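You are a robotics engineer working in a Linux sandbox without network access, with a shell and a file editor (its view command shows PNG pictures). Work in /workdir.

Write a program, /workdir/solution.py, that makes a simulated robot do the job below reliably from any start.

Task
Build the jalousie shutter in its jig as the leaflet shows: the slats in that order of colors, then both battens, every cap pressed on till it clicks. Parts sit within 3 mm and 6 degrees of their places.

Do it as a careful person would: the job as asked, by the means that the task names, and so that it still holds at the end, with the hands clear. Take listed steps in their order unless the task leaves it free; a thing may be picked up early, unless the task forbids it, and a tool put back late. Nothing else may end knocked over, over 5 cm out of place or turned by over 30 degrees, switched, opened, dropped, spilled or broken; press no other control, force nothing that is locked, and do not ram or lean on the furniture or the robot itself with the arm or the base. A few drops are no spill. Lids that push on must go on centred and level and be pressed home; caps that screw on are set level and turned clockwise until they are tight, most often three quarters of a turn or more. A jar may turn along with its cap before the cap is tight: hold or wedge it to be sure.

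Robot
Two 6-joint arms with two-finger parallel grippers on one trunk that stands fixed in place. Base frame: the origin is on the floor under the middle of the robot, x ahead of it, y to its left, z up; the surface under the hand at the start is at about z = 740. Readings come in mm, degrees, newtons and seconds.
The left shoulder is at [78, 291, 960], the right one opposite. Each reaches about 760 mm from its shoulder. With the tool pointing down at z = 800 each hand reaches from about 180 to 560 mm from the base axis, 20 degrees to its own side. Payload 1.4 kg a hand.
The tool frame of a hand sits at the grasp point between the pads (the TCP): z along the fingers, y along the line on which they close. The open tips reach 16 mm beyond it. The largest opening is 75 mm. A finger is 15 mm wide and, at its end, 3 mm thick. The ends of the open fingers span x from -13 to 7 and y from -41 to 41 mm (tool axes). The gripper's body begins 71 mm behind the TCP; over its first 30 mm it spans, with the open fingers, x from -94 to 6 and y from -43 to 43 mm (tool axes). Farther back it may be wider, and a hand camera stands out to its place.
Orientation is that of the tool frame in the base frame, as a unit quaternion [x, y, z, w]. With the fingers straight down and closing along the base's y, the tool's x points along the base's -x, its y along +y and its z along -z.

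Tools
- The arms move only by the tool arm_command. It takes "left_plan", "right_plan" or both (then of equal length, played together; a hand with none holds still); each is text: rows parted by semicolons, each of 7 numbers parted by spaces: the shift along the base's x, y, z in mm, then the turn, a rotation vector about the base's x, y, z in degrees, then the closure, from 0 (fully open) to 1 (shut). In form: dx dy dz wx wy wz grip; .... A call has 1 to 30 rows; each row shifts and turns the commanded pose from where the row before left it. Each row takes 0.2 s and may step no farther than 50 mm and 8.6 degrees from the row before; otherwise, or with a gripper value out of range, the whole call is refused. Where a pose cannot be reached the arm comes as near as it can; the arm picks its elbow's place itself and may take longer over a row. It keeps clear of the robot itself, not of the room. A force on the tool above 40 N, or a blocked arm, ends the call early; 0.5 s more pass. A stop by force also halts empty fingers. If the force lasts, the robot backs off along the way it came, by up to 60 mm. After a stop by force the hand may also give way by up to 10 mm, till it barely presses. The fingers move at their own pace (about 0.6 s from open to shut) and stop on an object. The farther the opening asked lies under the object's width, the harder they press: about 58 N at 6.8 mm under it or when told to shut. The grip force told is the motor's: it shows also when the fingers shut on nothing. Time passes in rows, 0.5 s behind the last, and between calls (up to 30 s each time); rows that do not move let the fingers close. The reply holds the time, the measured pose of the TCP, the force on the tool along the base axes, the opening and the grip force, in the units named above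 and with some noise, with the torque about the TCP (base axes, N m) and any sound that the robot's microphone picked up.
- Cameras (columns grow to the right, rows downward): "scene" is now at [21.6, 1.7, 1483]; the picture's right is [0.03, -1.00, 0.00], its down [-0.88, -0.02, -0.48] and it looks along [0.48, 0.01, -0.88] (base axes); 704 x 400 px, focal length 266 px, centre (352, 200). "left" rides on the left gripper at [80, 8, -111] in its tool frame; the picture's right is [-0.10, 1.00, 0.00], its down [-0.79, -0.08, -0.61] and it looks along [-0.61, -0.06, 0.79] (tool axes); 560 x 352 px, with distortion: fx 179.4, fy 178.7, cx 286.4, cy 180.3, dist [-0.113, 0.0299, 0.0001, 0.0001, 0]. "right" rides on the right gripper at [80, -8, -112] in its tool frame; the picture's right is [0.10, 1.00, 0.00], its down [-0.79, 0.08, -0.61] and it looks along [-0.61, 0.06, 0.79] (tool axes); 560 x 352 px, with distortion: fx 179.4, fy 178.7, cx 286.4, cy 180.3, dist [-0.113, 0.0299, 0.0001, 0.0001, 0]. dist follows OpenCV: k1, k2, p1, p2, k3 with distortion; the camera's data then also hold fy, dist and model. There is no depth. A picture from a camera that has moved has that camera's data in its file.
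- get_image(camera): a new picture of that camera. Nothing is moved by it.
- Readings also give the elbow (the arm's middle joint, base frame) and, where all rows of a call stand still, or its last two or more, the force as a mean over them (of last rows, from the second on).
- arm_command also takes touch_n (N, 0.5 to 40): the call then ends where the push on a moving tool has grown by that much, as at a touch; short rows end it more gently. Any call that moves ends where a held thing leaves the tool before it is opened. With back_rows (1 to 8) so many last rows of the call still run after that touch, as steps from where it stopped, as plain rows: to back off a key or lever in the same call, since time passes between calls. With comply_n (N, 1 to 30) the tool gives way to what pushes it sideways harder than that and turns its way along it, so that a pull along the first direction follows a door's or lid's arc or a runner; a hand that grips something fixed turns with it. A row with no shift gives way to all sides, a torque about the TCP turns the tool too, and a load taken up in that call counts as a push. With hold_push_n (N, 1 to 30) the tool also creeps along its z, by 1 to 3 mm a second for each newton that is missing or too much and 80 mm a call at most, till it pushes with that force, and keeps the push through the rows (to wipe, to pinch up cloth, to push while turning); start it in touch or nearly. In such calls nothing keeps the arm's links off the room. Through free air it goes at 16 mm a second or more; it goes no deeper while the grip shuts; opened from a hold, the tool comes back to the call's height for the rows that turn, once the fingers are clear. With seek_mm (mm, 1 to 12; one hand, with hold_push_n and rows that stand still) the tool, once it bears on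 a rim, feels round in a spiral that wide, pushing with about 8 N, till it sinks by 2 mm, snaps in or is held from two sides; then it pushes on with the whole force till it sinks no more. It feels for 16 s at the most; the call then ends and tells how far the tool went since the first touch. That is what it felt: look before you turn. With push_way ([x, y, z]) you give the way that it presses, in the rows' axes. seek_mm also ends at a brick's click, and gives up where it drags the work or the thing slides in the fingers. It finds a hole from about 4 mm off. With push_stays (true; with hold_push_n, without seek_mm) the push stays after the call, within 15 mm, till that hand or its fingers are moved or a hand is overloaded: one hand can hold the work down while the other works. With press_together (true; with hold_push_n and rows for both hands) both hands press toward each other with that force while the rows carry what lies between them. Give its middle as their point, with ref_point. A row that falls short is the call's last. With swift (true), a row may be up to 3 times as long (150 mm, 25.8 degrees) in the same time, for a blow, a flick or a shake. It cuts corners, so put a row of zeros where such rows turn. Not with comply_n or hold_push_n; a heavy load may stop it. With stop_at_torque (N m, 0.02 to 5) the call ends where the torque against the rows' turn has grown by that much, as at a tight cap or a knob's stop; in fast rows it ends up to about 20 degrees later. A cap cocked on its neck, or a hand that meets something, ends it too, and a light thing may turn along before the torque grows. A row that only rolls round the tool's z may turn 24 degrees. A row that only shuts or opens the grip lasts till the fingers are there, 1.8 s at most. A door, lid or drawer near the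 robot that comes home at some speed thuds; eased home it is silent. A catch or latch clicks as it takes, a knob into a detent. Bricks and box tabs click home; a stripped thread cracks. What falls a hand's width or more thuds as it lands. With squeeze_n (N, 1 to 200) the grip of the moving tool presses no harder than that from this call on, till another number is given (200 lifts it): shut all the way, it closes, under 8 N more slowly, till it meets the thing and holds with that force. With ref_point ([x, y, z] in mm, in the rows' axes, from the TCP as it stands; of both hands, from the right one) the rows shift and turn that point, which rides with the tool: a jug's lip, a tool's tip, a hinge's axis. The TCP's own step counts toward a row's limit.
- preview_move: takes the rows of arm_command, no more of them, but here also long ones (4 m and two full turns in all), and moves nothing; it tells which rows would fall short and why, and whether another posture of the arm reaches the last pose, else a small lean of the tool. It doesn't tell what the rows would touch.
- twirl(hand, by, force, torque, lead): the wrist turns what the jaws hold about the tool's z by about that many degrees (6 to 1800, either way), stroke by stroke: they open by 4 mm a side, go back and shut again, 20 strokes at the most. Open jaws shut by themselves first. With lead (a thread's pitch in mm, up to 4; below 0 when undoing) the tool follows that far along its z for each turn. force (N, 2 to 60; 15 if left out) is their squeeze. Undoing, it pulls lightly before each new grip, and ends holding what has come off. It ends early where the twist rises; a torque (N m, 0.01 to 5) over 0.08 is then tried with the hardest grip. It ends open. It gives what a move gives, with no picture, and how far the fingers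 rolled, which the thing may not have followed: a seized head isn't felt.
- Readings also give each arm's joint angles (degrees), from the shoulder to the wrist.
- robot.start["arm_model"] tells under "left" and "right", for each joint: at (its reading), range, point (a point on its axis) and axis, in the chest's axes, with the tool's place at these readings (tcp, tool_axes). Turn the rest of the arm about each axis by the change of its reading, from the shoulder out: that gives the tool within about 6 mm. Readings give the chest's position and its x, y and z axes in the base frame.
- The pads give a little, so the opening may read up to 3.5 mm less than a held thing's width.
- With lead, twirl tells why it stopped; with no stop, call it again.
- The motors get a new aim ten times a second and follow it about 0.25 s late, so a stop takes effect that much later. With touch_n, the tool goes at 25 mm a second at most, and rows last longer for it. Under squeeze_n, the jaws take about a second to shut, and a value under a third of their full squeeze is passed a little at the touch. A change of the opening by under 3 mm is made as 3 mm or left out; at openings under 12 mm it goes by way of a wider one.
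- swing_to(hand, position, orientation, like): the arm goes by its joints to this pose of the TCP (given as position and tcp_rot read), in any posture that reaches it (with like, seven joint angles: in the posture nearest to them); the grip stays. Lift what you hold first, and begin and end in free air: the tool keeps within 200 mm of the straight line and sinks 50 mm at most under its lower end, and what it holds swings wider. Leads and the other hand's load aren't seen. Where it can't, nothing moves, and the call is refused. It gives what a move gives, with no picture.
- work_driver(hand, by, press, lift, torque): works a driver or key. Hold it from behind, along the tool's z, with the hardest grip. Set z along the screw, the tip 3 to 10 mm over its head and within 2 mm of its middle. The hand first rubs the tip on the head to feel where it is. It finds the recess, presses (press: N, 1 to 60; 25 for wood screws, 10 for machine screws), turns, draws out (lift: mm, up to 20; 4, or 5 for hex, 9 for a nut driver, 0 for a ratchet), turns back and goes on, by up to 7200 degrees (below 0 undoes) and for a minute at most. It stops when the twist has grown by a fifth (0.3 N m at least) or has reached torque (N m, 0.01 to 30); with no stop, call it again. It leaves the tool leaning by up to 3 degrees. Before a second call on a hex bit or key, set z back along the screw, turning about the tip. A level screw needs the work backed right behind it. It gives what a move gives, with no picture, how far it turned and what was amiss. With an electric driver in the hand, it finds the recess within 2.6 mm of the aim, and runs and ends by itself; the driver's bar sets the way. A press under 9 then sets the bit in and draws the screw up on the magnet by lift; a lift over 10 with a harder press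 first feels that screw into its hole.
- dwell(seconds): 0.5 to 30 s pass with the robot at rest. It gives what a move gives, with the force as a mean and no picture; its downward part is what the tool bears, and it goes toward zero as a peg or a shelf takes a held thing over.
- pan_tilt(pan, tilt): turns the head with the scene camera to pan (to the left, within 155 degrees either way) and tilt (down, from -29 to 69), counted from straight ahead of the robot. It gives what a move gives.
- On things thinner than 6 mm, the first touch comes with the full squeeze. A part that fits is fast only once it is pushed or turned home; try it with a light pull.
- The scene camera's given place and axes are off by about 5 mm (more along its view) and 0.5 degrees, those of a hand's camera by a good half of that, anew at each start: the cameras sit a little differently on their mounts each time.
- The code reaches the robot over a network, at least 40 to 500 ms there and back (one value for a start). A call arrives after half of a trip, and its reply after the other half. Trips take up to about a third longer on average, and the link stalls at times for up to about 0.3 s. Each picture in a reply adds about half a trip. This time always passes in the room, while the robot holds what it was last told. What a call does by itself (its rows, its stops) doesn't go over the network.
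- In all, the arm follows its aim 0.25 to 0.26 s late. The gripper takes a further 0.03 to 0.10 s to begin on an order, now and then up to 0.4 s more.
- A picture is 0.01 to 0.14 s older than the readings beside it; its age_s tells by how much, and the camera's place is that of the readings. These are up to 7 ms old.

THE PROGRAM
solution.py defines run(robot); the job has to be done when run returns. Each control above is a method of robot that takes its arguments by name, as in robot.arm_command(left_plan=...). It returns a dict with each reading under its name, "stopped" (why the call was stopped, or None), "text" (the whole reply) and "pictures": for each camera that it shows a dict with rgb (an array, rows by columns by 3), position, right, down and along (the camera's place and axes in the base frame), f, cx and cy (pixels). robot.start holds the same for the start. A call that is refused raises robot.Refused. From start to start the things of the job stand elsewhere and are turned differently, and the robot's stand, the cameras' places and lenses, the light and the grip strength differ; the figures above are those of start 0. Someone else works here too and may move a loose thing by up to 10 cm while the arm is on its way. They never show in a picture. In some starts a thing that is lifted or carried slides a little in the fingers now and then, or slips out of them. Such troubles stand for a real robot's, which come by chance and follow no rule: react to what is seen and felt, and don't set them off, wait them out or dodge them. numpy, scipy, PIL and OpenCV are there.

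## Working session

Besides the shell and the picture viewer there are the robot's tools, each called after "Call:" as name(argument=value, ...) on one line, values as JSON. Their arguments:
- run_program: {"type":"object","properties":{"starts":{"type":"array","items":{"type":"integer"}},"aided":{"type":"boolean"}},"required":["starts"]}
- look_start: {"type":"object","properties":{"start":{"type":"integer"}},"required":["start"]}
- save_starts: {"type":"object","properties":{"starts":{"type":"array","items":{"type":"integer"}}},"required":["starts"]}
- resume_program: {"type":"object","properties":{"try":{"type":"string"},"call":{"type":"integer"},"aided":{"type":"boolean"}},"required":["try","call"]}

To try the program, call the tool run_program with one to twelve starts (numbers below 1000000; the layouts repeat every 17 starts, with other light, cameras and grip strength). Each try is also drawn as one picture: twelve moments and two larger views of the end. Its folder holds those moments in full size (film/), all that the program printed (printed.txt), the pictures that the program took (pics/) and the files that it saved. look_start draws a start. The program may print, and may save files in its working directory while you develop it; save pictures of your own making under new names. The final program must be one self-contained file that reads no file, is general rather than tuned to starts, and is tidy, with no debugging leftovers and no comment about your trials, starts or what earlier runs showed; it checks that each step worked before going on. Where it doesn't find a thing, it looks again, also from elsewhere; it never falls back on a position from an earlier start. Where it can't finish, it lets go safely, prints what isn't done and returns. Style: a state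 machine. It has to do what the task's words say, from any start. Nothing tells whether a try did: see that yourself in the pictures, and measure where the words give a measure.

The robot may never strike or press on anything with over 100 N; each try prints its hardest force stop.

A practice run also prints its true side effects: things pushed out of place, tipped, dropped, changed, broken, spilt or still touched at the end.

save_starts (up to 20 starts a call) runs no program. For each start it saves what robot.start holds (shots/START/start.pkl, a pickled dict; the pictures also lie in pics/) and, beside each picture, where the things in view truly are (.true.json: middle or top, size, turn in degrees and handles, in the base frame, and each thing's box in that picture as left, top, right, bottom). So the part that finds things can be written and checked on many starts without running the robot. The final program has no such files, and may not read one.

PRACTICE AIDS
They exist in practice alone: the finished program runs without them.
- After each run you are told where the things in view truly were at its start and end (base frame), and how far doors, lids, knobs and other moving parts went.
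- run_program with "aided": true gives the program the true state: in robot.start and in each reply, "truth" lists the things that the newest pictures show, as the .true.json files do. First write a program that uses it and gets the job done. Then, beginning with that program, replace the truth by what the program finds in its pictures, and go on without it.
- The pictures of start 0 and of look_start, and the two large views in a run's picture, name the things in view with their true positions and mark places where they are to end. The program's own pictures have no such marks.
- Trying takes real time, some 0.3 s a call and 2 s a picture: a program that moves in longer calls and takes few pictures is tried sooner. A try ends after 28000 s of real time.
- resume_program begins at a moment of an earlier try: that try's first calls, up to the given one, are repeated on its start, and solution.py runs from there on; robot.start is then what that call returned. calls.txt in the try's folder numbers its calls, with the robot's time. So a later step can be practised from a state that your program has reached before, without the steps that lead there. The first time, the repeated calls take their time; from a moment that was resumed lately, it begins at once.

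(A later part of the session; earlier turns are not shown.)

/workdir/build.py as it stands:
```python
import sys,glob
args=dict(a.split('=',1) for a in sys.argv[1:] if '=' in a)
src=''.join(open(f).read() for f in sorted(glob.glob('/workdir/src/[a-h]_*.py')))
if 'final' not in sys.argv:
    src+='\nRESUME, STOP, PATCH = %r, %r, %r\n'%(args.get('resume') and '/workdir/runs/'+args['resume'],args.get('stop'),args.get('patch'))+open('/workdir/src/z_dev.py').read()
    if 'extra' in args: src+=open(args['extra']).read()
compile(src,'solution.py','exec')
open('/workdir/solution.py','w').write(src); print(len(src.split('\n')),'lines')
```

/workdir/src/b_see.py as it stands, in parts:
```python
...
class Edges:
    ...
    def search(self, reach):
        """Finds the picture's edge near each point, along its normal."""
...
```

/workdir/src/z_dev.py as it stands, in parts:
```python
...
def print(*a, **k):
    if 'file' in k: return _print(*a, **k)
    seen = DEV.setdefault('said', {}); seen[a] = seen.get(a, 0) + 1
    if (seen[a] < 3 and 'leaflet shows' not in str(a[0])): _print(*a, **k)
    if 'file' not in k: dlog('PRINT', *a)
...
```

```bash
cd /workdir; sed -n 1,350p src/f_job.py
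```

```text
# ---------------------------------------------------------------- looking, travelling and gripping

HEAD_TURNS = ((0.0, 52.0), (-25.0, 60.0), (25.0, 60.0))
PRESSES = (10.0, 17.0, 24.0, 30.0, 36.0)
HARD_TO_GET = 3.5


class Crew:
    """The head and the two arms at work on the bench."""

    def __init__(self, robot):
        self.link, self.chance = Link(robot), np.random.default_rng(1)
        self.arms = [Arm(self.link, 'left'), Arm(self.link, 'right')]
        self.bench, self.planner, self.oriented = None, None, {}

    def other(self, arm):
        return self.arms[arm is self.arms[0]]

    def things(self):
        return self.bench.things() + [arm.part for arm in self.arms if arm.part]

    def overview(self, pan, tilt):
        if norm(np.array(self.link.readings['head pan, tilt']) - (pan, tilt)) > 1:
            self.link.call('pan_tilt', pan=pan, tilt=tilt)
        picture = self.link.picture('scene')
        robot = [thing for arm in self.arms for thing in arm.body() + [arm.part] if thing]
        return View(Lens(picture), camera_pose(picture), robot, picture['rgb'])

    def take_stock(self):
        """Finds the loose parts anew with the head's camera."""
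        view = self.overview(*HEAD_TURNS[0])
        self.bench.steady(view)
        self.bench.loose = []
        self.bench.take_stock(view)

    def view(self, arm, rgb):
        pose = arm.calibration.camera(arm.joints, arm.sense)
        return View(arm.lens, pose, arm.body()[:3] + self.other(arm).body(), rgb)

    def orient(self, arm, rgb):
        """Corrects an arm's calibration by what its camera shows of the frame; tells whether it could."""
        view, things = self.view(arm, rgb), self.things()
        pairs, doubt = [(view, mark) for mark in self.bench.landmarks()], arm.calibration.doubt(arm.joints, arm.sense)
        if sum(len(Edges(view, thing, things).points) for _, thing in pairs) < 25:
            return False
        lost = blur(view, pairs, things, doubt) > 5
        if lost:
            turn_to_frame(view, self.bench.frame, things, 8)
            doubt = doubt / 4
        fit = best_fit(view, pairs, things, doubt, 0.8, 30 if lost else 4)
        if fit.count < 20 or fit.share < (0.72 if lost else 0.45):
            return False
        arm.learn(fit)
        return True

    def look(self, arm):
        rgb = arm.snap()
        if arm.order is not self.oriented.get(arm) and self.orient(arm, rgb):
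            self.oriented[arm] = arm.order
        return self.view(arm, rgb)

    def go(self, arm, goals, wanted=15):
        """Takes an arm to the first of these angles that it can get to."""
        for goal in goals:
            route = self.planner.route(arm, goal, wanted)
            if route is not None:
                return arm.sweep_through(route)
        raise Trouble(f'the {arm.name} arm finds no free way')

    def go_to(self, arm, pose):
        angles, slack = arm.calibration.solve(pose)
        if slack < 0:
            raise Trouble(f'the {arm.name} arm cannot reach its pose')
        self.go(arm, [angles])

    def park(self, arm):
        if norm(arm.aim - PARKED) > 25:
            self.go(arm, [PARKED, *PARKED + 20 * unit(self.chance.normal(size=(12, 6)))])
        arm.opening = arm.opening if arm.part else FULL_OPENING

    def park_both(self):
        with contextlib.suppress(Trouble):
            self.park(self.arms[0])
        for arm in reversed(self.arms):
            self.park(arm)

    def calibrate(self, arm):
        """Looks at the frame from several sides, to find how the camera sits and how the joints err."""
        arm.calibration = Calibration(arm.side)
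        arm.restart()
        middle, shots = self.bench.frame.place() + (0, 0, 30), []
        spots = self.planner.viewpoints(arm, middle, (220, 400), 47, self.planner.obstacles(arm), 150)
        while len(spots) and len(shots) < 7:
            seen = np.array([shot[0] for shot in shots] or [spots.mean(0)])
            novelty = norm((spots[:, None] - seen) * (2, 1.5, 1, 1, 1, 0.6)).min(1)
            index = novelty.argmax() if shots else novelty.argmin()
            route, spots = self.planner.route(arm, spots[index], 40), np.delete(spots, index, 0)
            if route is not None:
                arm.sweep_through(route)
                rgb = arm.snap()
                shots.append((arm.joints, arm.sense, rgb))
        self.go(arm, [PARKED], 40)
        parked = arm.snap(), arm.joints, arm.sense
        arm.calibration.find_mount(arm.lens, [shot[2] for shot in shots] + [parked[0]])
        for _ in range(2):
            missed = []
            for arm.joints, arm.sense, rgb in shots:
                arm.calibration.travel(np.full(6, 90.0))
                if not self.orient(arm, rgb):
                    missed.append((arm.joints, arm.sense, rgb))
            shots = missed
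        arm.calibration.travel(np.full(6, 90.0))
        arm.joints, arm.sense = parked[1:]
        arm.aim = arm.turning_point = arm.angles()
        if len(shots) > 2:
            raise Trouble(f'the {arm.name} camera does not find the frame')

    def locate(self, part, views, covariances, enough=0.8):
        """Fits a part to these views within ever wider bounds; tells whether they show it, and leaves it if not."""
        start, best = part.pose, None
        for rank, covariance in enumerate(covariances):
            if best is None or best.merit < enough:
                part.pose = start
                fit = best_fit(part, [(view, part) for view in views], self.things(), covariance, 0.8, 8 + 10 * rank)
                best = fit if best is None or (fit.merit > best.merit + 0.04 and fit.surprise < 3.5) else best
        seen = best.count >= 8 and best.share >= 0.55
        part.pose = best.pose if seen else start
        return seen

    def look_around(self, part, arms):
        """Views of a resting part, each by one of these arms and from another side."""
        views, known = [], 0.0
        for arm in arms:
            self.park(self.other(arm))
            self.go(arm, self.planner.lookouts(arm, part, [], self.other(arm).body(), known))
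            views.append(self.look(arm))
            known = known + self.planner.insight(arm, arm.aim, FULL_OPENING, part, [])
        return views

    def in_sight(self, part, view):
        return len(Edges(view, part, self.things()).points) >= 12

    def spot(self, part, view, *sizes):
        """Finds a resting part again, by about these sizes from where it was; its holder moves with it."""
        start = part.pose
        if not self.locate(part, [view], [spread(part, (size, size, 1, 0.3, 0.3, 0.4 * size)) for size in sizes], 0.6):
            return False
        if isinstance(part, Slat) and part.stands():
            for thing in self.bench.holders + self.bench.loose:
                if isinstance(thing, Holder) or (isinstance(thing, Slat) and thing.stands() and thing is not part):
                    thing.pose = part.pose @ inverse(start) @ thing.pose
        return True

    def close_on(self, arm, part, grip, way):
        """Brings a hand that stands off along a way onto a part, and shuts it."""
        arm.settle(part.pose @ grip.poses[0], way)
        width = arm.set_jaws(0.0)
        if not -4.5 < width - grip.widths[0] < 2.5:
            arm.set_jaws(grip.widths[0] + GAPE)
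            raise Trouble(f'the grip missed the part and shut to {width:.0f} mm')
        arm.part, arm.grip, arm.width = part, grip.poses[0], grip.widths[0]

    @staticmethod
    def let_go(arm, length=WITHDRAWAL):
        """Opens a hand a little and draws it straight back."""
        arm.part, arm.haven = None, None
        arm.set_jaws(arm.width + LET_GO)
        arm.width = 0.0
        arm.line(arm.tool() @ shift(z=-length), 6)

    @staticmethod
    def draw_back(arm):
        """Takes a hand back to where its close work began, with its part if it still holds one."""
        if not arm.holds():
            arm.part, arm.width = None, 0.0
            if arm.opening == 0:
                arm.set_jaws(arm.reading('grip_width') + LET_GO)
        haven, arm.haven = arm.haven, None
        if haven is not None and gap(arm.tool(), haven)[0] > 5:
            arm.line(haven, 5)

    def bear_down(self, arm, way, forces):
        """Pushes harder step by step until something clicks; sliding off or an overload ends it, too."""
        start = arm.tool()
        with contextlib.suppress(Trouble):
            for force in forces:
                if not self.link.clicked and norm(np.cross(difference(start, arm.tool())[:3], way)) < force / 3:
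                    arm.follow([arm.aim], push=force * way)
            arm.follow([arm.aim])

    def put_down(self, arm, tool):
        """Lowers a hand to a pose at which what it holds rests on the table, and lets go."""
        self.go_to(arm, shift(z=25.0) @ tool)
        arm.settle(shift(z=8.0) @ tool, UPRIGHT, 2.0)
        arm.line(shift(z=-2.0) @ tool, 2)
        self.bench.loose.append(arm.part)
        self.let_go(arm)

    def measure(self, arm, cameras, size):
        """Finds with these arms' cameras how a part, which may have slid by about `size`, sits in the fingers."""
        views, part, pad = [self.look(each) for each in cameras], arm.part, arm.tool() @ shift(*PAD)
        bounds = ((size, 1.2, 1.5 * size), (6, 3, 9), (12, 6, 18))
        if isinstance(part, Cap):
            bounds = ((size, 1.2, 0.6 * size), (2.5, 2, 6))
            for view in views:
                self.sight_on(view, min(self.bench.pins, key=lambda pin: norm(pin.place() - part.place())))
        covariances = [spread(part, (slide, 0.8, slide, roll, swivel, roll), pad) for slide, roll, swivel in bounds]
        if arm not in cameras:
            covariances = [each + spread(part, (size,) * 3 + (0.5,) * 3) for each in covariances]
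        if not self.locate(part, views, covariances, 0.55 if isinstance(part, Cap) else 0.8):
            raise Trouble('the part is not seen in the hand')
        arm.grip = inverse(part.pose) @ arm.tool()

    def sight_on(self, view, pin):
        """Turns a view a little, so that it shows a pin just where it is."""
        start = view.pose
        fit = best_fit(view, [(view, pin)], self.things(), spread(view, (0.01,) * 3 + (0.45, 0.45, 0.01)), 0.8, 10)
        if fit.count < 5 or fit.share < 0.55:
            view.pose = start

    def refine(self, arm, watcher, size):
        """Makes a small correction to a held part's pose, if a hand's camera shows the part well enough."""
        if self.locate(arm.part, [self.look(watcher)], [spread(arm.part, (size,) * 3 + (0.3 * size,) * 3)]):
            arm.grip = inverse(arm.part.pose) @ arm.tool()

    def outlooks(self):
        """Yields views of the bench from elsewhere: with the head turned, then from the hands."""
        for pan, tilt in HEAD_TURNS[1:]:
            view = self.overview(pan, tilt)
            self.bench.steady(view)
            yield view
        for arm in self.arms:
            for x, y in grid((700, 550, 350), (100, 400)):
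                spot = np.array([x, -arm.side * y, TABLE])
                angles = self.planner.viewpoints(arm, spot, (250, 380), 30, self.planner.obstacles(arm), 40)
                eyes = (arm.calibration.frames(angles)[:, 6] @ arm.calibration.mount)[:, :3, 3]
                self.go(arm, np.vstack([angles[np.argsort(norm((eyes - spot)[:, :2]))], PARKED]))
                yield self.look(arm)
            self.park(arm)


# ---------------------------------------------------------------- the job

class Job:
    """The state machine: each state is a method that returns the next state.

    find_bench > calibrate > read_leaflet, and then for each berth:
    survey > choose > (examine) > pick > carry > present > align > insert or press > check.
    carry may lead through rake, hand_over or set_down, and check through inspect and push_home.
    A step that fails leads to recover, and too many failures at one berth to give_up.
    """
    SETBACKS, ROUNDS = 15, 25

    def __init__(self, robot):
        self.crew = Crew(robot)
        self.calibrated, self.votes, self.todo, self.stranded = [], 0.0, None, []
        self.part = self.arm = self.grip = self.berth = self.target = self.aimed = None
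        self.stroke = self.swap = None
        self.setbacks = self.rounds = self.tries = self.entries = self.drift = self.rakes = 0
        self.state = self.find_bench

    def run(self):
        while self.state:
            self.step()

    def step(self):
        try:
            self.state = self.state()
        except (Trouble, ValueError, cv2.error) as trouble:
            self.state = self.setback(trouble, self.recover)

    def setback(self, what, remedy):
        print(f'{self.state.__name__}: {what}')
        self.setbacks += 1
        return remedy if self.setbacks <= self.SETBACKS else self.give_up

    def replan(self):
        crew = self.crew
        crew.planner = Planner(crew.arms, crew.bench, crew.chance, 0.15 * self.setbacks)

    def find_bench(self):
        crew = self.crew
        for arm in crew.arms:
            arm.sweep_through([PARKED])
        view = crew.overview(*HEAD_TURNS[self.setbacks % len(HEAD_TURNS)])
        crew.bench = Bench(view)
        crew.bench.take_stock(view)
        self.votes = crew.bench.read_order(view)
        self.replan()
        return self.calibrate

    def calibrate(self):
        for arm in self.crew.arms:
            if arm not in self.calibrated:
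                self.crew.calibrate(arm)
                self.calibrated.append(arm)
        return self.read_leaflet

    def read_leaflet(self):
        crew, bench, leaflet = self.crew, self.crew.bench, self.crew.bench.leaflet
        panel = carry(leaflet.pose, np.array([[0.0, -155.0, 65.0]]))[0]
        arm = crew.arms[(int(panel[Y] < 0) + self.setbacks) % 2]
        angles = crew.planner.viewpoints(arm, panel, (230, 380), 30, crew.planner.obstacles(arm), 60)
        eyes = (arm.calibration.frames(angles)[:, 6] @ arm.calibration.mount)[:, :3, 3]
        crew.go(arm, angles[np.argsort(norm(eyes - (panel - 230 * leaflet.pose[:3, X])))])
        view = crew.look(arm)
        best_fit(leaflet, [(view, leaflet)], crew.things(), spread(leaflet, (3, 3, 2, 0.3, 0.5, 0.7)), 0.7, 8)
        self.votes = self.votes + 2 * bench.read_order(view)
        order = [SLAT_COLOURS[index] for index in self.votes.argmax(1)]
        if sorted(order) != sorted(SLAT_COLOURS * 2):
            raise Trouble('the order of the colours is not clear')
        print('the leaflet shows, from the right:', ', '.join(order))
        self.todo, self.setbacks = berths(bench.frame, order), 0
        return self.survey

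    def survey(self):
        crew = self.crew
        crew.park_both()
        self.rounds += 1
        if not self.todo or self.rounds > self.ROUNDS:
            return self.give_up if self.todo else self.finish
        self.berth, self.target = self.todo[0], None
        crew.take_stock()
        return self.search if self.lacking() else self.choose

    def lacking(self):
        """The colour of a part that is wanted now and not in sight; all caps are looked for before the battens go on."""
        if not self.stock(self.berth.colour):
            return self.berth.colour
        return 'brass' if self.berth.kind is Batten and len(self.stock('brass')) < len(PINS) and self.setbacks < 3 else None

    def stock(self, colour):
        """The loose parts of a colour: as many as are still needed, and less clear ones after setbacks."""
        needed = sum(berth.colour == colour for berth in self.todo) + self.setbacks // 2
        return [part for part in self.crew.bench.loose if part.colour == colour][:needed]

    def search(self):
        """Looks from elsewhere for another part that might do."""
        bench, colour = self.crew.bench, self.lacking() or self.berth.colour
        known, bench.mirages = self.stock(colour), bench.mirages[-1:] if self.setbacks % 2 else []
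        for view in self.crew.outlooks():
            bench.take_stock(view)
            if self.stock(colour) != known:
                return self.choose
        raise Trouble(f'a {colour} part is not in sight')

    def choose(self):
        """Chooses a part and a grip. Caps that would be hard to get later are brought nearer before the battens go on."""
```

```bash
cd /workdir; sed -n 351,700p src/f_job.py
```

```text
        self.replan()
        planner, parts = self.crew.planner, self.stock(self.berth.colour)
        caps = self.stock('brass') if self.berth.kind is Batten else []
        self.stranded = [cap for cap in caps if planner.fetching(cap) > HARD_TO_GET]
        errand = planner.errand(self.stranded, 12.0 if self.setbacks < 3 else 3.0)
        choice = None if errand or not self.stranded else planner.rake_grip(parts, self.stranded)
        errand = errand or (None if choice else planner.errand(self.stranded))
        if errand:
            self.berth, *choice = errand
        choice = choice or planner.first_grip(parts, self.berth)
        if choice is None:
            return self.setback(f'no grip brings a part to {self.berth.name}', self.search)
        self.part, self.arm, self.grip = choice
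        return self.examine if self.berth.kind is Cap else self.pick

    def examine(self):
        """Looks at the chosen cap from two sides; one that has fallen over is first set upright."""
        crew, cap = self.crew, self.part
        self.arm.opening = FULL_OPENING
        views = crew.look_around(cap, [self.arm] * 2)
        crew.spot(cap, views[-1], 3.0, 8.0)
        find_attitude(cap, views, crew.things())
        self.find(views[-1], 1.5, 5.0)
        if not cap.stands():
            errand = crew.planner.errand([cap])
            if errand is None:
                raise Trouble('the fallen cap cannot be gripped')
            self.berth, self.part, self.arm, self.grip = errand
        return self.pick

    def find(self, view, *sizes):
        """Finds the chosen part again in a view that should show it."""
        if self.crew.in_sight(self.part, view) and not self.crew.spot(self.part, view, *sizes):
            self.crew.bench.mirages.append(self.part.place())
            raise Trouble('the part is not where it was seen')

    def pick(self):
        crew, arm, part = self.crew, self.arm, self.part
        crew.park(crew.other(arm))
        arm.opening, crew.link.clicked = FULL_OPENING, False
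        self.tries = self.entries = self.drift = self.rakes = 0
        crew.go_to(arm, shift(z=STAND_OFF + 10) @ self.best_turn())
        view = crew.look(arm)
        self.find(view, 3.0, 8.0)
        for thing in crew.bench.loose:
            if thing is not part and not isinstance(thing, Slat) and norm(thing.place() - part.place()) < 220:
                crew.spot(thing, view, 2.5)
        tool = self.best_turn()
        arm.opening = min(self.grip.widths[0] + GAPE, FULL_OPENING)
        crew.go_to(arm, shift(z=STAND_OFF - 10) @ tool)
        arm.settle(shift(z=18.0) @ tool, UPRIGHT, 3.0)
        self.find(crew.look(arm), 1.5, 5.0)
        crew.close_on(arm, part, self.grip, UPRIGHT)
        crew.bench.loose.remove(part)
        arm.line(shift(z=STAND_OFF) @ arm.tool(), 6)
        arm.haven = None
        return self.carry

    def best_turn(self):
        """Takes the part as turned by the symmetry that suits the chosen grip best, and gives the tool's pose."""
        costs = self.crew.planner.picking(self.arm, self.part, self.grip)[0]
        if not np.isfinite(costs.min()):
            raise Trouble('the part cannot be gripped as planned')
        self.part.pose = self.part.pose @ SYMMETRIES[type(self.part)][costs.argmin()]
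        return self.part.pose @ self.grip.poses[0]

    def held(self):
        return Grips(self.arm.grip, self.arm.width, 0.0)

    def carry(self):
        """Decides how the held part goes on."""
        arm, planner = self.arm, self.crew.planner
        if self.berth is not self.todo[0]:
            return self.set_down
        self.stranded = [cap for cap in self.stranded if self.rakes < 4 and planner.fetching(cap) > HARD_TO_GET]
        for cap in self.stranded:
            strokes = list(planner.raking(arm, cap, self.part, self.held(), 1))
            if strokes:
                self.stroke = (cap, *min(strokes, key=lambda stroke: stroke[0])[2:])
                return self.rake
        self.stranded = []
        direct, weary = planner.placing(arm, self.berth, self.held()).min(), self.tries >= 3
        if self.berth.kind is Cap:
            return self.present if np.isfinite(direct) and not weary else self.relay
        self.swap = None if direct < 5 and not weary else planner.hand_over(arm, self.berth, 1)
        if np.isfinite(direct) and (self.swap is None or (direct < self.swap[0] + 1 and not weary)):
            return self.present
        if self.swap is None or self.swap[0] > LAST_RESORT:
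            self.swap = planner.hand_over(arm, self.berth, 2) or self.swap
        if self.swap is None:
            return self.setback('the part cannot be passed on', self.put_aside if self.setbacks % 3 == 2 else self.carry)
        return self.hand_over

    def rake(self):
        """Draws a cap nearer with the side of the held batten."""
        crew, arm, (cap, end, stroke) = self.crew, self.arm, self.stroke
        start, drawn = shift(*-stroke) @ end, shift(*stroke - RUN_UP * unit(stroke))
        self.rakes += 1
        crew.go_to(arm, shift(z=STAND_OFF) @ start @ arm.grip)
        crew.refine(arm, arm, 2.0)
        arm.settle(start @ arm.grip, UPRIGHT, 4.0)
        arm.haven = None
        arm.line(end @ arm.grip, 4)
        arm.line(shift(*-12 * unit(stroke)) @ end @ arm.grip, 4)
        arm.line(shift(z=STAND_OFF) @ arm.tool(), 6)
        arm.haven, cap.pose = None, drawn @ cap.pose
        crew.park_both()
        crew.take_stock()
        self.stranded = self.stock('brass')
        return self.carry

    def hand_over(self):
        crew, giver, taker, part = self.crew, self.arm, self.crew.other(self.arm), self.part
        _, grip, meeting = self.swap
        crew.park(taker)
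        crew.go_to(giver, meeting @ giver.grip)
        crew.go(taker, crew.planner.lookouts(taker, part, giver.body(), giver.body()))
        crew.measure(giver, [taker], 3.0)
        if not crew.planner.can_meet(giver, grip, part.pose, 2):
            raise Trouble('the part does not sit in the hand as planned')
        crew.go_to(taker, part.pose @ grip.poses[0] @ shift(z=-STAND_OFF - 15))
        for back, size in ((STAND_OFF + 15, 3.0), (24, 1.5)):
            tool = part.pose @ grip.poses[0]
            taker.settle(tool @ shift(z=-back), tool[:3, Z], 3.0)
            crew.refine(giver, taker, size)
            taker.opening = grip.widths[0] + GAPE
        crew.close_on(taker, part, grip, tool[:3, Z])
        self.arm, taker.haven, self.tries, self.entries = taker, None, 0, 0
        crew.let_go(giver, STAND_OFF + 15)
        crew.park(giver)
        return self.carry

    def relay(self):
        """Chooses a spot on the table from which the held cap can be taken anew."""
        planner = self.crew.planner
        costs = {spot: cost + planner.placing(self.arm, spot, self.held()).min()
                 for spot, cost in planner.relays(self.berth)}
        if not np.isfinite(min(costs.values(), default=np.inf)):
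            return self.put_aside
        self.berth = min(costs, key=costs.get)
        return self.set_down

    def set_down(self):
        crew, arm = self.crew, self.arm
        crew.park(crew.other(arm))
        costs = crew.planner.placing(arm, self.berth, self.held())[0, :, 0]
        if not np.isfinite(costs.min()):
            return self.put_aside
        crew.put_down(arm, self.berth.targets[costs.argmin()] @ arm.grip)
        return self.survey

    def put_aside(self):
        """Puts a part down wherever it can be, to take it anew."""
        self.crew.park(self.crew.other(self.arm))
        self.crew.put_down(self.arm, self.crew.planner.resting(self.arm))
        return self.survey

    def present(self):
        """Holds the part before its berth, and brings the other hand's camera to watch."""
        crew, arm, berth, watcher = self.crew, self.arm, self.berth, self.crew.other(self.arm)
        self.tries += 1
        self.target = berth.targets[crew.planner.placing(arm, berth, self.held())[0].min(1).argmin()]
        lengths = berth.entry + 3, berth.entry + 25, self.release()
        poses = np.array([berth.short_of(self.target, length) for length in lengths])
        crew.park(watcher)
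        crew.go_to(arm, poses[1] @ arm.grip)
        crew.go(watcher, crew.planner.watching(arm, poses))
        crew.measure(arm, [watcher, arm], 2.5)
        self.release()
        return self.align

    def release(self):
        """How far from home the part is best let go, as it now sits in the hand."""
        costs = self.crew.planner.placing(self.arm, self.berth, self.held())[0]
        costs = costs[gap(self.berth.targets, self.target)[1].argmin()]
        if not np.isfinite(costs.min()):
            raise Trouble('the hand has no room with the part as it sits')
        return self.berth.releases[costs.argmin()]

    def align(self):
        """Lines the part up just before its berth; after a blocked entry it aims a little to one side."""
        crew, arm, berth = self.crew, self.arm, self.berth
        radius = (0.45 if berth.kind is Cap else 0.8) * np.sqrt(self.entries)
        aside = berth.home[:3, :3] @ turn(Z, 137.5 * self.entries)[:3, Y] * radius - 0.7 * self.drift
        poised = shift(*aside) @ berth.short_of(self.target, berth.entry + 3)
        arm.settle(poised @ arm.grip, berth.way, 0.9)
        for _ in range(3):
            crew.measure(arm, [crew.other(arm), arm], 1.0)
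            self.release()
            miss = berth.aside(self.part.pose, poised)
            if miss > 0.7 or abs(berth.behind(self.part.pose, poised)) > 2.5:
                arm.settle(poised @ arm.grip, berth.way, 0.5)
            if miss < 1.2:
                break
        self.entries += 1
        self.aimed = shift(*aside) @ self.target
        return self.press if berth.kind is Cap else self.insert

    def insert(self):
        crew, arm, berth = self.crew, self.arm, self.berth
        for length in berth.stops:
            arm.line(berth.short_of(self.aimed, length) @ arm.grip, 1.5)
            if arm.lag(berth.way) > 6.5:
                raise Trouble(f'{berth.name} does not go in')
        if not self.has_entered():
            self.swing_in()
            if not self.has_entered():
                raise Trouble(f'{berth.name} has not gone in at both ends')
        arm.line(berth.short_of(self.target, self.release()) @ arm.grip, 3)
        crew.let_go(arm)
        return self.check

    def has_entered(self):
        self.crew.measure(self.arm, [self.crew.other(self.arm), self.arm], 1.5)
        return self.berth.behind(self.part.pose, self.target) < 0.82 * self.berth.entry

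    def swing_in(self):
        """Swings the part to and fro about its deeper end, so that the other end finds its way in."""
        ends = carry(self.part.pose, grid((-0.72, 0.72), (0,), (0,)) * self.part.SOLID.extent)
        pivot = shift(*ends[(ends @ self.berth.way).argmax()])
        tool = inverse(pivot) @ self.berth.short_of(self.target, self.berth.stops[-1]) @ self.arm.grip
        for angle in (2.0, -2.0, 0.0):
            self.arm.line(moved(pivot, np.r_[0, 0, 0, angle * self.berth.way]) @ tool, 1.0)

    def press(self):
        """Lowers the cap and presses till it clicks. If it catches on its pin it is aimed anew, and at last nudged."""
        crew, arm, berth = self.crew, self.arm, self.berth
        arm.line(berth.short_of(self.aimed, 3.0) @ arm.grip, 1.0)
        if arm.lag(berth.way) > 1.8 and self.entries % 4:
            self.drift = (self.part.place() - self.aimed[:3, 3]) * (1, 1, 0)
            return self.align
        arm.line(self.aimed @ arm.grip, 1.0)
        if arm.lag(berth.way) > 4.2:
            crew.bear_down(arm, berth.way, PRESSES[:1])
            if not crew.link.clicked and (arm.lag(berth.way) > 4.2 or not self.has_entered()):
                raise Trouble(f'{berth.name} does not go over its pin')
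        crew.bear_down(arm, berth.way, PRESSES)
        if not crew.link.clicked or berth.behind(self.part.pose, self.target) > 6:
            crew.link.clicked = False
            raise Trouble(f'{berth.name} does not click')
        self.accept()
        crew.let_go(arm)
        return self.survey

    def accept(self):
        """Counts the part as fitted."""
        self.part.pose, self.target, self.setbacks, self.rounds = self.berth.home, None, 0, 0
        self.crew.bench.add_fitted(self.part)
        self.todo.pop(0)

    def find_in_berth(self, views):
        """Finds the part on its way into its berth; tells whether it is there."""
        part, berth, fits = self.part, self.berth, []
        pairs = [(view, part) for view in views]
        for share in (0.0, 0.15, 0.4, 0.7):
            part.pose = berth.short_of(self.target, share * berth.entry)
            covariance = spread(part, (1, 1, 2.5, 1, 1.5, 1), part.pose)
            fits.append(best_fit(part, pairs, self.crew.things(), covariance, 0.75, 4))
            if fits[-1].share > 0.75:
                break
        fit = max(fits, key=lambda fit: fit.count * fit.share)
        part.pose = fit.pose
        return fit.count > 12 and fit.share > 0.45 and berth.aside(part.pose, self.target) < 5

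    def is_home(self):
        if self.berth.kind is Cap:
            return self.crew.link.clicked
        return self.berth.behind(self.part.pose, self.target) < 2.5

    def check(self):
        if not (self.find_in_berth([self.crew.look(arm) for arm in self.crew.arms]) and self.is_home()):
            return self.inspect
        self.accept()
        return self.survey

    def inspect(self):
        """Looks at the berth again, from each side, with the hands out of the way."""
        self.crew.park_both()
        self.part.pose = self.target
        views = self.crew.look_around(self.part, self.crew.arms)
        self.crew.park_both()
        if not self.find_in_berth(views):
            self.target = None
            raise Trouble(f'{self.berth.name} is not in its place')
        if not self.is_home():
            return self.setback(f'{self.berth.name} is not home', self.push_home)
        self.accept()
        return self.survey

    def push_home(self):
        """Pushes, with shut fingers, the end of the part that is farthest from home."""
        crew, berth, part = self.crew, self.berth, self.part
        ends = grid((0.0,) if berth.kind is Cap else (-0.5, 0.0, 0.5), (0,), (1,)) * berth.kind.SOLID.extent
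        ends = carry(inverse(self.target) @ berth.home, ends)
        points, homes = carry(part.pose, ends), carry(self.target, ends)
        lags = (homes - points) @ berth.way
        end = lags.argmax() if np.ptp(lags) > 1.5 else len(ends) // 2
        self.arm, tool = crew.planner.poking(part, homes[end], berth.way, lags[end] + 20)
        self.arm.opening = 0.0
        crew.go_to(self.arm, berth.short_of(tool, lags[end] + 20))
        crew.look(self.arm)
        self.arm.settle(berth.short_of(tool, lags[end] + 4), berth.way)
        self.arm.line(tool, 1.5)
        crew.bear_down(self.arm, berth.way, PRESSES if berth.kind is Cap else PRESSES[:1])
        self.arm.line(self.arm.haven, 5)
        return self.inspect

    def recover(self):
        crew = self.crew
        for arm in sorted(crew.arms, key=Arm.holds):
            crew.draw_back(arm)
        if crew.bench is None:
            return self.find_bench
        self.replan()
        if self.todo is None:
            return self.calibrate
        if self.arm and self.arm.part:
            return self.carry
        return self.survey if self.target is None else self.inspect

    def give_up(self):
        crew = self.crew
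        for arm in crew.arms * 2:
            with contextlib.suppress(Trouble, ValueError):
                crew.draw_back(arm)
                if arm.part:
                    crew.put_down(arm, crew.planner.resting(arm))
                if crew.planner:
                    crew.park(arm)
        print('not done:', ', '.join(berth.name for berth in self.todo) if self.todo else 'the shutter')

    @staticmethod
    def finish():
        print('the shutter is built')


def run(robot):
    Job(robot).run()
```

```bash
cd /workdir; cat src/z_dev.py; cat lg.sh ev.sh tmp/ed.py
```

```text
# ================================================================ DEV ONLY
import pickle, time, os, sys, traceback
np.set_printoptions(suppress=True, linewidth=220, precision=2)
DEV = dict(calls=0, log=None, n=0, job=None, t0=time.time(), truth={}, t=0.0)
def dlog(*a):
    if DEV['log'] is None: DEV['log'] = open('dev.txt', 'w')
    print('[%d %.0fs/%.0fs]' % (DEV['calls'], DEV['t'], time.time() - DEV['t0']), *a, file=DEV['log'], flush=True)
def _overlay(view, edge_list, text, k=2):
    im = cv2.resize(np.clip(view.rgb, 0, 255).astype(np.uint8)[..., ::-1], None, fx=k, fy=k, interpolation=cv2.INTER_CUBIC)
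    im = np.ascontiguousarray(im)
    for e in edge_list:
        for p, o, t in zip(e.pixels, e.offsets / e.tolerances * .7, e.trust):
            c = tuple(int(round(v * 16)) for v in (p + .5) * k - .5)
            cv2.circle(im, c, 20, (0, 255, 0) if t > 0.25 and abs(o) < 0.8 else (255, 0, 255), -1, cv2.LINE_AA, 4)
    if im.shape[1] != 704 * k: im = np.ascontiguousarray(im[::-1, ::-1])
    cv2.putText(im, text, (4, 18), 0, .6, (0, 255, 255), 1)
    return im
_best_fit = best_fit
def best_fit(mover, pairs, things, covariance, enough, tries):
    start = mover.pose
    fit = _best_fit(mover, pairs, things, covariance, enough, tries)
    DEV['n'] += 1
    kind = type(pairs[0][1]).__name__
    d = difference(start, fit.pose)
    each = [(int(((np.abs(e.offsets) < 1.15 * e.tolerances) & (e.trust > .25)).sum()), len(e.points)) for e in fit.edges if len(e.points)]
    text = 'f%03d %s n=%d share=%.2f merit=%.2f' % (DEV['n'], kind, fit.count, fit.share, fit.merit)
    dlog('   ', text, each, 'moved', d, 'sd', np.sqrt(np.diag(fit.covariance)))
    os.makedirs('ov', exist_ok=True)
    saved = [(v, v.rgb, v.hue, v.saturation, v.shades) for v in dict.fromkeys(v for v, _ in pairs)]
    for v, *_ in saved: v.rgb, v.hue, v.saturation, v.shades = None, None, None, {}
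    with open('ov/f%03d.pkl' % DEV['n'], 'wb') as f: _Pickler(f).dump((mover, start, pairs, things, covariance, DEV.get('last_truth')))
    for v, *rest in saved: v.rgb, v.hue, v.saturation, v.shades = rest
    views = list(dict.fromkeys(v for v, _ in pairs))
    cv2.imwrite('ov/f%03d.jpg' % DEV['n'], np.vstack([_overlay(v, [e for e in fit.edges if e.view is v], text) for v in views]), [1, 88])
    return fit
_call, _picture = Link.call, Link.picture
def _note_truth(r):
    for t in r.get('truth') or []:
        DEV['truth'].setdefault(t['name'], {})[tuple(t['centre'])] = (DEV['calls'], t)
def call(self, control, **kw):
    DEV['calls'] += 1
    try: r = _call(self, control, **kw)
    except Trouble as e:
        dlog('REFUSED', control, kw, e); raise
    DEV['t'] = r['t']
    known = ('t:', 'left_', 'right_', 'chest', 'head', 'left joints', 'right joints')
    extra = [l for l in r['text'].split('\n') if not l.startswith(known)]
    if any('leant' in l for l in extra): print(DEV['job'].state.__name__, 'LEANT')
    side = 'left' if 'left_plan' in kw or kw.get('hand') == 'left' else 'right'
    rows = kw.get(side + '_plan', '').count(';') + 1
    dlog('      call', control, side, rows, {k: v for k, v in kw.items() if 'plan' not in k and k not in ('position', 'orientation', 'hand')} or '', 'F', r[side + '_force'], 'w', r[side + '_grip_width'], r['stopped'] or '', extra or '')
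    return r
def picture(self, camera):
    DEV['calls'] += 1
    r = self.ask('get_image', camera=camera)
    DEV['last_truth'] = r.get('truth')
    dlog('      picture', camera)
    DEV.setdefault('pics', {})[r['pictures'][camera]['rgb'][::16, ::16].tobytes()] = (DEV['calls'], camera)
    return r['pictures'][camera]
Link.call, Link.picture = call, picture
_view_init = View.__init__
def view_init(self, lens, pose, parts, rgb=None):
    _view_init(self, lens, pose, parts, rgb)
    if rgb is not None: self.source = DEV.get('pics', {}).get(rgb[::16, ::16].tobytes())
View.__init__ = view_init
_send = Arm.send
def send(self, orders, **k):
    before = self.joints
    r = _send(self, orders, **k)
    with open('moves.pkl', 'ab') as f:
        pickle.dump(dict(call=DEV['calls'], name=self.name, state=DEV['job'].state.__name__, orders=solve_joints(self.side, np.array(orders))[0], before=before, joints=self.joints, sense=self.sense, held=self.part is not None, read=self.reading('joint angles'), force=self.reading('force')), f)
    return r
Arm.send = send
_settle = Arm.settle
def settle(self, pose, *a, **k):
    r = _settle(self, pose, *a, **k)
    dlog('    settled', self.name, difference(pose, self.tool()), 'q', self.joints.round())
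    return r
Arm.settle = settle
_line = Arm.line
def line(self, pose, *a, **k):
    r = _line(self, pose, *a, **k)
    dlog('    line end', self.name, difference(pose, self.tool()))
    return r
Arm.line = line
_locate = Crew.locate
def locate(self, part, views, *a):
    r = _locate(self, part, views, *a)
    job = DEV['job']
    rel = part.place() - self.bench.frame.place()
    msg = ''
    T = DEV.get('last_truth') or []
    F = DEV.setdefault('F', None)
    for t in T:
        if t['name'] == 'shutter frame' and F is None: F = DEV['F'] = np.r_[t['centre'][:2], TABLE]
    key = {Slat: 'slat', Batten: 'batten', Cap: 'cap'}[type(part)]
    c = [np.array(t['centre']) - F for t in T if t['name'].endswith(key)] if F is not None else []
    if c:
        rel = carry(inverse(self.bench.frame.pose), part.place()[None])[0]
        msg = 'truth err %s' % (rel - min(c, key=lambda p: norm(p - rel))).round(1)
    if job.target is not None and job.state.__name__ in ('present', 'insert', 'check', 'press', 'align', 'push_home'):
        msg += ' in berth axes %s' % difference(np.eye(4), inverse(job.berth.home) @ part.pose @ inverse(job.target) @ job.berth.home)
    dlog('    locate', r, rel.round(1), msg)
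    return r
Crew.locate = locate
_find_attitude = find_attitude
def find_attitude(cap, views, things):
    DEV['n'] += 1
    saved = [(v, v.rgb, v.hue, v.saturation, v.shades) for v in views]
    for v, *_ in saved: v.rgb, v.hue, v.saturation, v.shades = None, None, None, {}
    with open('ov/f%03d.pkl' % DEV['n'], 'wb') as f: _Pickler(f).dump((cap, cap.pose, [(v, cap) for v in views], things, None, DEV.get('last_truth')))
    for v, *rest in saved: v.rgb, v.hue, v.saturation, v.shades = rest
    s = _find_attitude(cap, views, things)
    cv2.imwrite('ov/f%03d.jpg' % DEV['n'], np.vstack([_overlay(v, [Edges(v, cap, things).search(1.5)], '') for v in views]), [1, 88])
    dlog('    f%03d attitude' % DEV['n'], cap.pose[:3, Z], np.array(s), [t['centre'] for t in DEV.get('last_truth') or [] if t['name'].endswith('cap') and norm(t['centre'] - cap.place()) < 30])
class _Pickler(pickle.Pickler):
    def persistent_id(self, obj):
        if obj is DEV['robot']: return ('robot',)
        if isinstance(obj, type) and globals().get(obj.__name__) is obj and obj.__module__ == Job.__module__: return ('class', obj.__name__)
class _Unpickler(pickle.Unpickler):
    def persistent_load(self, key):
        return DEV['robot'] if key[0] == 'robot' else globals()[key[1]]
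_step = Job.step
def step(self):
    name = self.state.__name__
    os.makedirs('ck', exist_ok=True)
    try:
        with open('ck/%d.pkl' % DEV['calls'], 'wb') as f: _Pickler(f).dump((self, DEV['n'], DEV.get('F')))
    except Exception as e: dlog('no checkpoint', e)
    dlog('STATE', name, getattr(self.berth, 'name', ''), getattr(self.arm, 'name', ''))
    if STOP and eval(STOP): self.state = None; return
    state = self.state
    def guarded():
        try: return state()
        except (ValueError, cv2.error): dlog(traceback.format_exc()); raise
    guarded.__name__ = name; self.state = guarded
    _step(self)
    if name in ('check', 'inspect'): dlog('   verdict', self.state.__name__)
    if name in ('choose', 'examine') and self.state in (self.pick, self.examine):
        P = self.grip.poses[0]
        dlog('   chose', self.arm.name, self.part.place().round(), 'pad', carry(P, PAD[None])[0].round(), 'z', P[:3, 2], 'cost', self.grip.costs)
    if name in ('survey', 'find_bench', 'rake', 'search') and self.crew.bench:
        dlog('   stock', ' '.join('%s%s' % (p.colour[:2], carry(inverse(self.crew.bench.frame.pose), p.place()[None])[0].round().astype(int).tolist()) for p in self.crew.bench.loose))
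    if name == 'calibrate':
        for arm in self.crew.arms: dlog('   calibration', arm.name, 'mount', difference(MOUNTS[arm.side], arm.calibration.mount), '\n', arm.calibration.state)
Job.step = step
_print = print
def print(*a, **k):
    if 'file' in k: return _print(*a, **k)
    seen = DEV.setdefault('said', {}); seen[a] = seen.get(a, 0) + 1
    if (seen[a] < 3 and 'leaflet shows' not in str(a[0])): _print(*a, **k)
    if 'file' not in k: dlog('PRINT', *a)
def run(robot):
    DEV['robot'] = robot
    if RESUME:
        with open(RESUME, 'rb') as f: job, DEV['n'], DEV['F'] = _Unpickler(f).load()
        DEV['calls'] = int(os.path.basename(RESUME)[:-4])
        if PATCH: exec(PATCH)
    else: job = Job(robot)
    DEV['job'] = job
    try: job.run()
    except Exception:
        dlog(traceback.format_exc()); _print(traceback.format_exc()[-700:])
    _print('real %.0f s, robot %.0f s, calls %d' % (time.time() - DEV['t0'], DEV['t'], DEV['calls']))
#!/bin/bash
# lg.sh RUN [from-call] [to-call]
grep -v "call arm_command.*w [0-9.]*  *$" runs/$1/dev.txt | grep -v "  picture" | awk -v a=${2:-0} -v b=${3:-99999} '{n=substr($1,2)+0; if(substr($1,1,1)!="["||(n>=a&&n<=b))print}' | sed 's/  */ /g; s/\[ /[/g' | cut -c1-200
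#!/bin/bash
# ev.sh RUN pattern before after : log around the prints that match
./lg.sh $1 | grep -v " Frame n\|stops so far" | sed 's/ sd .*//; s/ [0-9]*s\/[0-9]*s\]/]/' | grep -v "STATE recover" | grep -m ${5:-1} -B ${3:-8} -A ${4:-3} "PRINT $2" | cut -c1-170
def sub(f,a,b):
    f='/workdir/src/'+f; s=open(f).read(); assert s.count(a)==1,(f,s.count(a),a); open(f,'w').write(s.replace(a,b))
def between(f,a,b,new):
    f='/workdir/src/'+f; s=open(f).read(); assert s.count(a)==1,(f,s.count(a),a); i=s.index(a); j=s.index(b,i+1) if b else len(s); open(f,'w').write(s[:i]+new+s[j:])
```

```bash
cd /workdir; cat > tmp/t70.py <<'EOF'
import glob,re,sys
for run in sorted(glob.glob('/workdir/runs/02[1-9]_*')):
    try: L=open(run+'/dev.txt').read().split('\n')
    except: continue
    cur=None
    for l in L:
        if 'STATE' in l:
            if cur: print(run[-12:],cur)
            cur=l.split(']')[0].split()[0]+' '+l.split('hand_over')[1].strip()[:16]+' | ' if 'STATE hand_over' in l else None
        elif cur is not None:
            m=re.search(r'f\d+ (Slat|Batten) n=(\d+) share=([\d.]+) merit=([\d.]+)',l)
            if m: cur+='(%s %s %s)'%m.groups()[1:]
            if 'locate' in l: cur+=' '+l.split('locate')[1].split()[0][0]+' ; '
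            if 'PRINT' in l: cur+=l.split('PRINT')[1]
EOF
python3 tmp/t70.py | cut -c1-230 | tail -70
```

```text
/021_start14 [238 the far batten r | (88 0.80 0.57)(89 0.80 0.57)(91 0.82 0.58) T ; (78 0.86 0.62) T ; (58 0.71 0.58) T ; 
/021_start15 [54 slat 1 left | (43 0.66 0.46)(59 0.87 0.73)(62 0.91 0.81) T ; (47 0.73 0.54) T ; (31 0.52 0.35) F ; 
/021_start15 [114 slat 2 left | (65 0.96 0.92) T ; (61 0.90 0.85) T ; (60 0.87 0.82) T ; 
/021_start15 [158 slat 3 left | (61 0.95 0.86) T ; (60 0.91 0.65) T ; (57 0.83 0.57) T ; 
/021_start15 [221 slat 4 left | (62 0.98 0.97) T ; (50 0.82 0.68) T ; (49 0.79 0.57) T ; 
/021_start15 [326 the far batten r | (126 0.99 0.94) T ; (101 0.96 0.94) T ; (92 0.89 0.86) T ; 
/021_start15 [402 the far batten l | (99 0.89 0.82) T ; (92 0.97 0.96) T ; (89 0.96 0.93) T ; 
/021_start16 [56 slat 1 left | (56 0.85 0.62)(56 0.85 0.62)(57 0.86 0.68) T ; (45 0.74 0.50) T ; (45 0.71 0.49) T ; 
/021_start16 [100 slat 2 left | (62 0.95 0.89) T ; (60 0.94 0.91) T ; (52 0.80 0.69) T ; 
/021_start16 [271 the far batten r | (116 0.94 0.91) T ; (88 0.95 0.81) T ; (87 0.96 0.94) T ; 
s/021_start8 [228 slat 4 left | (63 0.98 0.85) T ; (63 1.00 1.00) T ; (57 0.83 0.73) T ; 
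s/021_start8 [351 the far batten r | (102 0.93 0.89) T ; (97 0.92 0.84) T ; (103 0.90 0.85) T ; 
027_start102 [61 slat 1 left | (63 0.97 0.94) T ; (52 0.83 0.56) T ; (43 0.63 0.43) T ; 
027_start102 [271 the far batten r | (82 0.84 0.72)(82 0.83 0.71)(82 0.84 0.72) T ; (103 0.89 0.83) T ; (91 0.81 0.65) T ; 
027_start103 [262 the far batten r | (82 0.72 0.48)(84 0.74 0.50)(84 0.74 0.50) T ; (53 0.82 0.78) T ; (49 0.84 0.80) T ; 
027_start104 [56 slat 1 left | (60 0.92 0.83) T ; (39 0.62 0.42) T ; (33 0.52 0.36) F ; 
027_start104 [306 the far batten r | (92 0.78 0.71)(91 0.77 0.70)(91 0.77 0.70) T ; (90 0.75 0.53) T ; (80 0.63 0.43) T ; 
027_start105 [249 the far batten r | (104 0.81 0.74)(114 0.79 0.74)(103 0.80 0.73) T ; (64 0.77 0.52) T ; (70 0.83 0.56) T ; 
027_start106 [275 the far batten r | (100 0.92 0.79)(98 0.90 0.78)(102 0.93 0.80) T ; (79 0.99 0.98) T ; (76 0.97 0.96) T ; 
027_start106 [319 the near batten  | (94 0.83 0.74)(95 0.84 0.79)(97 0.86 0.78) T ; (58 0.89 0.86) T ; (53 0.91 0.89) T ; 
027_start107 [55 slat 1 left | (69 0.95 0.90) T ; (52 0.84 0.59) T ; (48 0.76 0.53) T ; 
027_start107 [108 slat 2 left | (63 1.00 1.00) T ; (44 0.70 0.56) T ; (45 0.70 0.57) T ; 
027_start107 [152 slat 3 left | (67 0.99 0.91) T ; (59 0.92 0.63) T ; (57 0.88 0.61) T ; 
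027_start107 [338 the far batten r | (99 0.91 0.78)(99 0.91 0.90) T ; (81 0.91 0.89) T ; (84 0.97 0.94) T ; 
027_start107 [422 the far batten l | (97 0.88 0.84) T ; (92 0.87 0.60) T ; (91 0.86 0.83) T ; 
027_start108 [55 slat 1 left | (65 0.98 0.92) T ; (57 0.90 0.87) T ; (54 0.82 0.70) T ; 
027_start108 [104 slat 2 left | (66 0.97 0.92) T ; (53 0.85 0.58) T ; (59 0.91 0.62) T ; 
027_start108 [333 the far batten r | (101 0.86 0.81) T ; (102 0.90 0.81) T ; (93 0.77 0.69) T ; 
027_start109 [55 slat 1 left | (65 0.88 0.76)(65 0.88 0.76)(67 0.91 0.82) T ; (47 0.75 0.51) T ; (42 0.65 0.45) T ; 
027_start109 [100 slat 2 left | (63 0.97 0.91) T ; (50 0.78 0.67) T ; (49 0.77 0.53) T ; 
027_start109 [149 slat 3 left | (69 0.99 0.97) T ; (54 0.86 0.58) T ; (53 0.83 0.57) T ; 
027_start109 [199 slat 4 left | (71 1.00 1.00) T ; (46 0.72 0.48) T ; (44 0.69 0.60) T ; 
027_start109 [240 slat 5 left | (57 0.93 0.76)(57 0.93 0.75)(57 0.93 0.75) T ; (53 0.83 0.79) T ; (48 0.75 0.69) T ; 
027_start109 [286 slat 6 left | (67 0.96 0.87) T ; (59 0.89 0.85) T ; (49 0.71 0.49) T ; 
027_start109 [347 the far batten r | (101 0.94 0.91) T ; (94 0.98 0.95) T ; (93 0.98 0.98) T ; 
027_start109 [405 the near batten  | (82 0.57 0.38)(121 0.84 0.70)(120 0.84 0.71) T ; (110 0.91 0.88) T ; (114 0.90 0.86) T ; 
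029_start110 [257 the far batten r | (37 0.97 0.94) T ; (95 0.88 0.77) T ; (100 0.88 0.74) T ; 
029_start117 [56 slat 1 left | (64 1.00 1.00) T ; (49 0.77 0.52) T ; (31 0.53 0.36) F ; 
029_start117 [102 slat 2 left | (65 0.98 0.98) T ; (51 0.80 0.71) T ; (49 0.75 0.52) T ; 
029_start117 [266 the far batten r | (107 0.95 0.94) T ; (61 0.91 0.73) T ; (50 0.79 0.73) T ; 
029_start117 [280 the far batten l | (100 0.98 0.82) T ; (85 0.92 0.84) T ; (87 0.97 0.96) T ; 
029_start118 [56 slat 1 left | (54 1.00 1.00) T ; (52 0.83 0.70) T ; (41 0.64 0.47) T ; 
029_start118 [102 slat 2 left | (70 1.00 1.00) T ; (55 0.89 0.62) T ; (58 0.91 0.78) T ; 
029_start118 [278 the far batten r | (97 0.85 0.77)(98 0.86 0.78)(98 0.86 0.77) T ; (99 0.88 0.82) T ; (104 0.92 0.91) T ; 
029_start122 [268 the far batten r | (112 0.98 0.93) T ; (98 0.92 0.91) T ; (95 0.91 0.85) T ; 
029_start122 [332 the far batten l | (102 0.94 0.93) T ; (85 0.87 0.85) T ; (83 0.86 0.82) T ; 
029_start123 [285 the far batten l | (102 0.91 0.77)(101 0.90 0.77)(102 0.91 0.77) T ; (80 0.90 0.78) T ; (81 0.90 0.86) T ; 
029_start123 [356 the near batten  | (98 0.85 0.59)(99 0.86 0.60)(103 0.89 0.62) T ; (73 0.82 0.55) T ; (58 0.72 0.48) T ; 
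029_start124 [57 slat 1 left | (66 0.96 0.92) T ; (43 0.68 0.46) T ; (35 0.56 0.38) T ; 
029_start124 [104 slat 2 left | (60 0.90 0.86) T ; (54 0.84 0.79) T ; (55 0.85 0.80) T ; 
029_start124 [272 the far batten r | (100 0.93 0.89) T ; (91 0.94 0.88) T ; (73 0.87 0.73) T ; 
029_start124 [286 the far batten l | (95 0.89 0.60)(95 0.90 0.61)(95 0.89 0.60) T ; (82 0.90 0.86) T ; (76 0.84 0.58) T ; 
029_start124 [346 the near batten  | (90 0.83 0.57)(90 0.83 0.56)(93 0.89 0.80) T ; (116 0.97 0.92) T ; (124 0.94 0.81) T ; 
029_start126 [54 slat 1 left | (55 0.77 0.66)(55 0.77 0.66)(60 0.83 0.71) T ; (50 0.79 0.54) T ; (43 0.67 0.46) T ; 
029_start126 [103 slat 2 left | (59 0.86 0.77)(59 0.86 0.77)(59 0.86 0.77) T ; (49 0.79 0.54) T ; (52 0.83 0.57) T ; 
029_start126 [149 slat 3 left | (72 0.99 0.96) T ; (55 0.86 0.58) T ; (51 0.78 0.54) T ; 
029_start126 [195 slat 4 left | (63 0.97 0.89) T ; (48 0.71 0.48) T ; (41 0.59 0.41) T ; 
029_start126 [242 slat 5 left | (63 0.94 0.87) T ; (45 0.71 0.48) T ; (44 0.69 0.48) T ; 
029_start126 [324 the far batten r | (115 0.98 0.91) T ; (78 0.85 0.57) T ; (66 0.88 0.81) T ; 
029_start126 [337 the far batten l | (121 0.95 0.80) T ; (86 0.97 0.94) T ; (87 1.00 1.00) T ; 
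029_start126 [399 the far batten r | (107 0.97 0.94) T ; (78 0.96 0.95) T ; (66 0.93 0.91) T ; 
029_start126 [413 the far batten l | (105 0.97 0.96) T ; (88 0.97 0.96) T ; (85 0.96 0.94) T ; 
029_start128 [55 slat 1 left | (63 0.97 0.90) T ; (45 0.73 0.50) T ; (50 0.78 0.54) T ; 
029_start128 [105 slat 2 left | (66 0.97 0.91) T ; (53 0.83 0.75) T ; (55 0.86 0.80) T ; 
029_start128 [158 slat 3 left | (57 0.89 0.72)(57 0.89 0.72)(58 0.91 0.74) T ; (48 0.75 0.51) T ; (43 0.68 0.47) T ; 
029_start128 [203 slat 4 left | (63 0.93 0.83) T ; (43 0.68 0.47) T ; (45 0.71 0.50) T ; 
029_start128 [264 slat 5 left | (70 1.00 1.00) T ; (55 0.89 0.62) T ; (53 0.85 0.74) T ; 
029_start128 [313 slat 6 left | (52 0.98 0.94) T ; (45 0.71 0.49) T ; (27 0.42 0.29) F ; 
029_start128 [402 the far batten l | (63 0.53 0.37)(63 0.53 0.37)(71 0.63 0.46) T ; (40 0.49 0.33) F ; (38 0.46 0.31) F ;  hand_over: stopped in row 4 (left hand): the held thing left the tool; the commanded pose is now the measur
029_start128 [429 the far batten l | (89 0.77 0.64)(89 0.77 0.64)(89 0.77 0.64) T ; (75 0.88 0.85) T ; (80 0.93 0.89) T ; 
```

```bash
cd /workdir; python3 build.py final; awk 'length>120{print FILENAME": "FNR": "length}' src/[a-f]_*.py; python3 - <<'EOF'
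import ast,re,collections
s=open('/workdir/solution.py').read()
t=ast.parse(s)
defs=set()
for n in ast.walk(t):
    if isinstance(n,(ast.FunctionDef,ast.ClassDef)): defs.add(n.name)
    if isinstance(n,ast.Name) and isinstance(n.ctx,ast.Store): defs.add(n.id)
    if isinstance(n,ast.Attribute) and isinstance(n.ctx,ast.Store): defs.add(n.attr)
    if isinstance(n,ast.arg): defs.add(n.arg)
loads=collections.Counter()
for n in ast.walk(t):
    if isinstance(n,ast.Name) and isinstance(n.ctx,ast.Load): loads[n.id]+=1
    if isinstance(n,ast.Attribute) and isinstance(n.ctx,ast.Load): loads[n.attr]+=1
print([d for d in defs if not loads[d]])
# unused locals per function
for f in ast.walk(t):
    if isinstance(f,ast.FunctionDef):
        st={n.id for n in ast.walk(f) if isinstance(n,ast.Name) and isinstance(n.ctx,ast.Store)}|{a.arg for a in f.args.args}
        ld={n.id for n in ast.walk(f) if isinstance(n,ast.Name) and isinstance(n.ctx,ast.Load)}
        u=st-ld-{'_','self'}
        if u: print(f.name,u)
EOF
```

```text
2297 lines
src/c_kin.py: 88: 121
src/c_kin.py: 106: 125
src/c_kin.py: 108: 122
src/d_survey.py: 85: 121
src/e_plan.py: 100: 121
src/e_plan.py: 176: 121
src/e_plan.py: 218: 121
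src/e_plan.py: 244: 122
src/e_plan.py: 317: 125
src/e_plan.py: 327: 124
src/e_plan.py: 335: 121
src/e_plan.py: 359: 121
src/e_plan.py: 386: 123
src/e_plan.py: 391: 130
src/f_job.py: 329: 121
src/f_job.py: 332: 124
src/f_job.py: 350: 122
src/f_job.py: 441: 121
['__add__', '__getitem__', '__len__', '_']
edges {'eye'}
```

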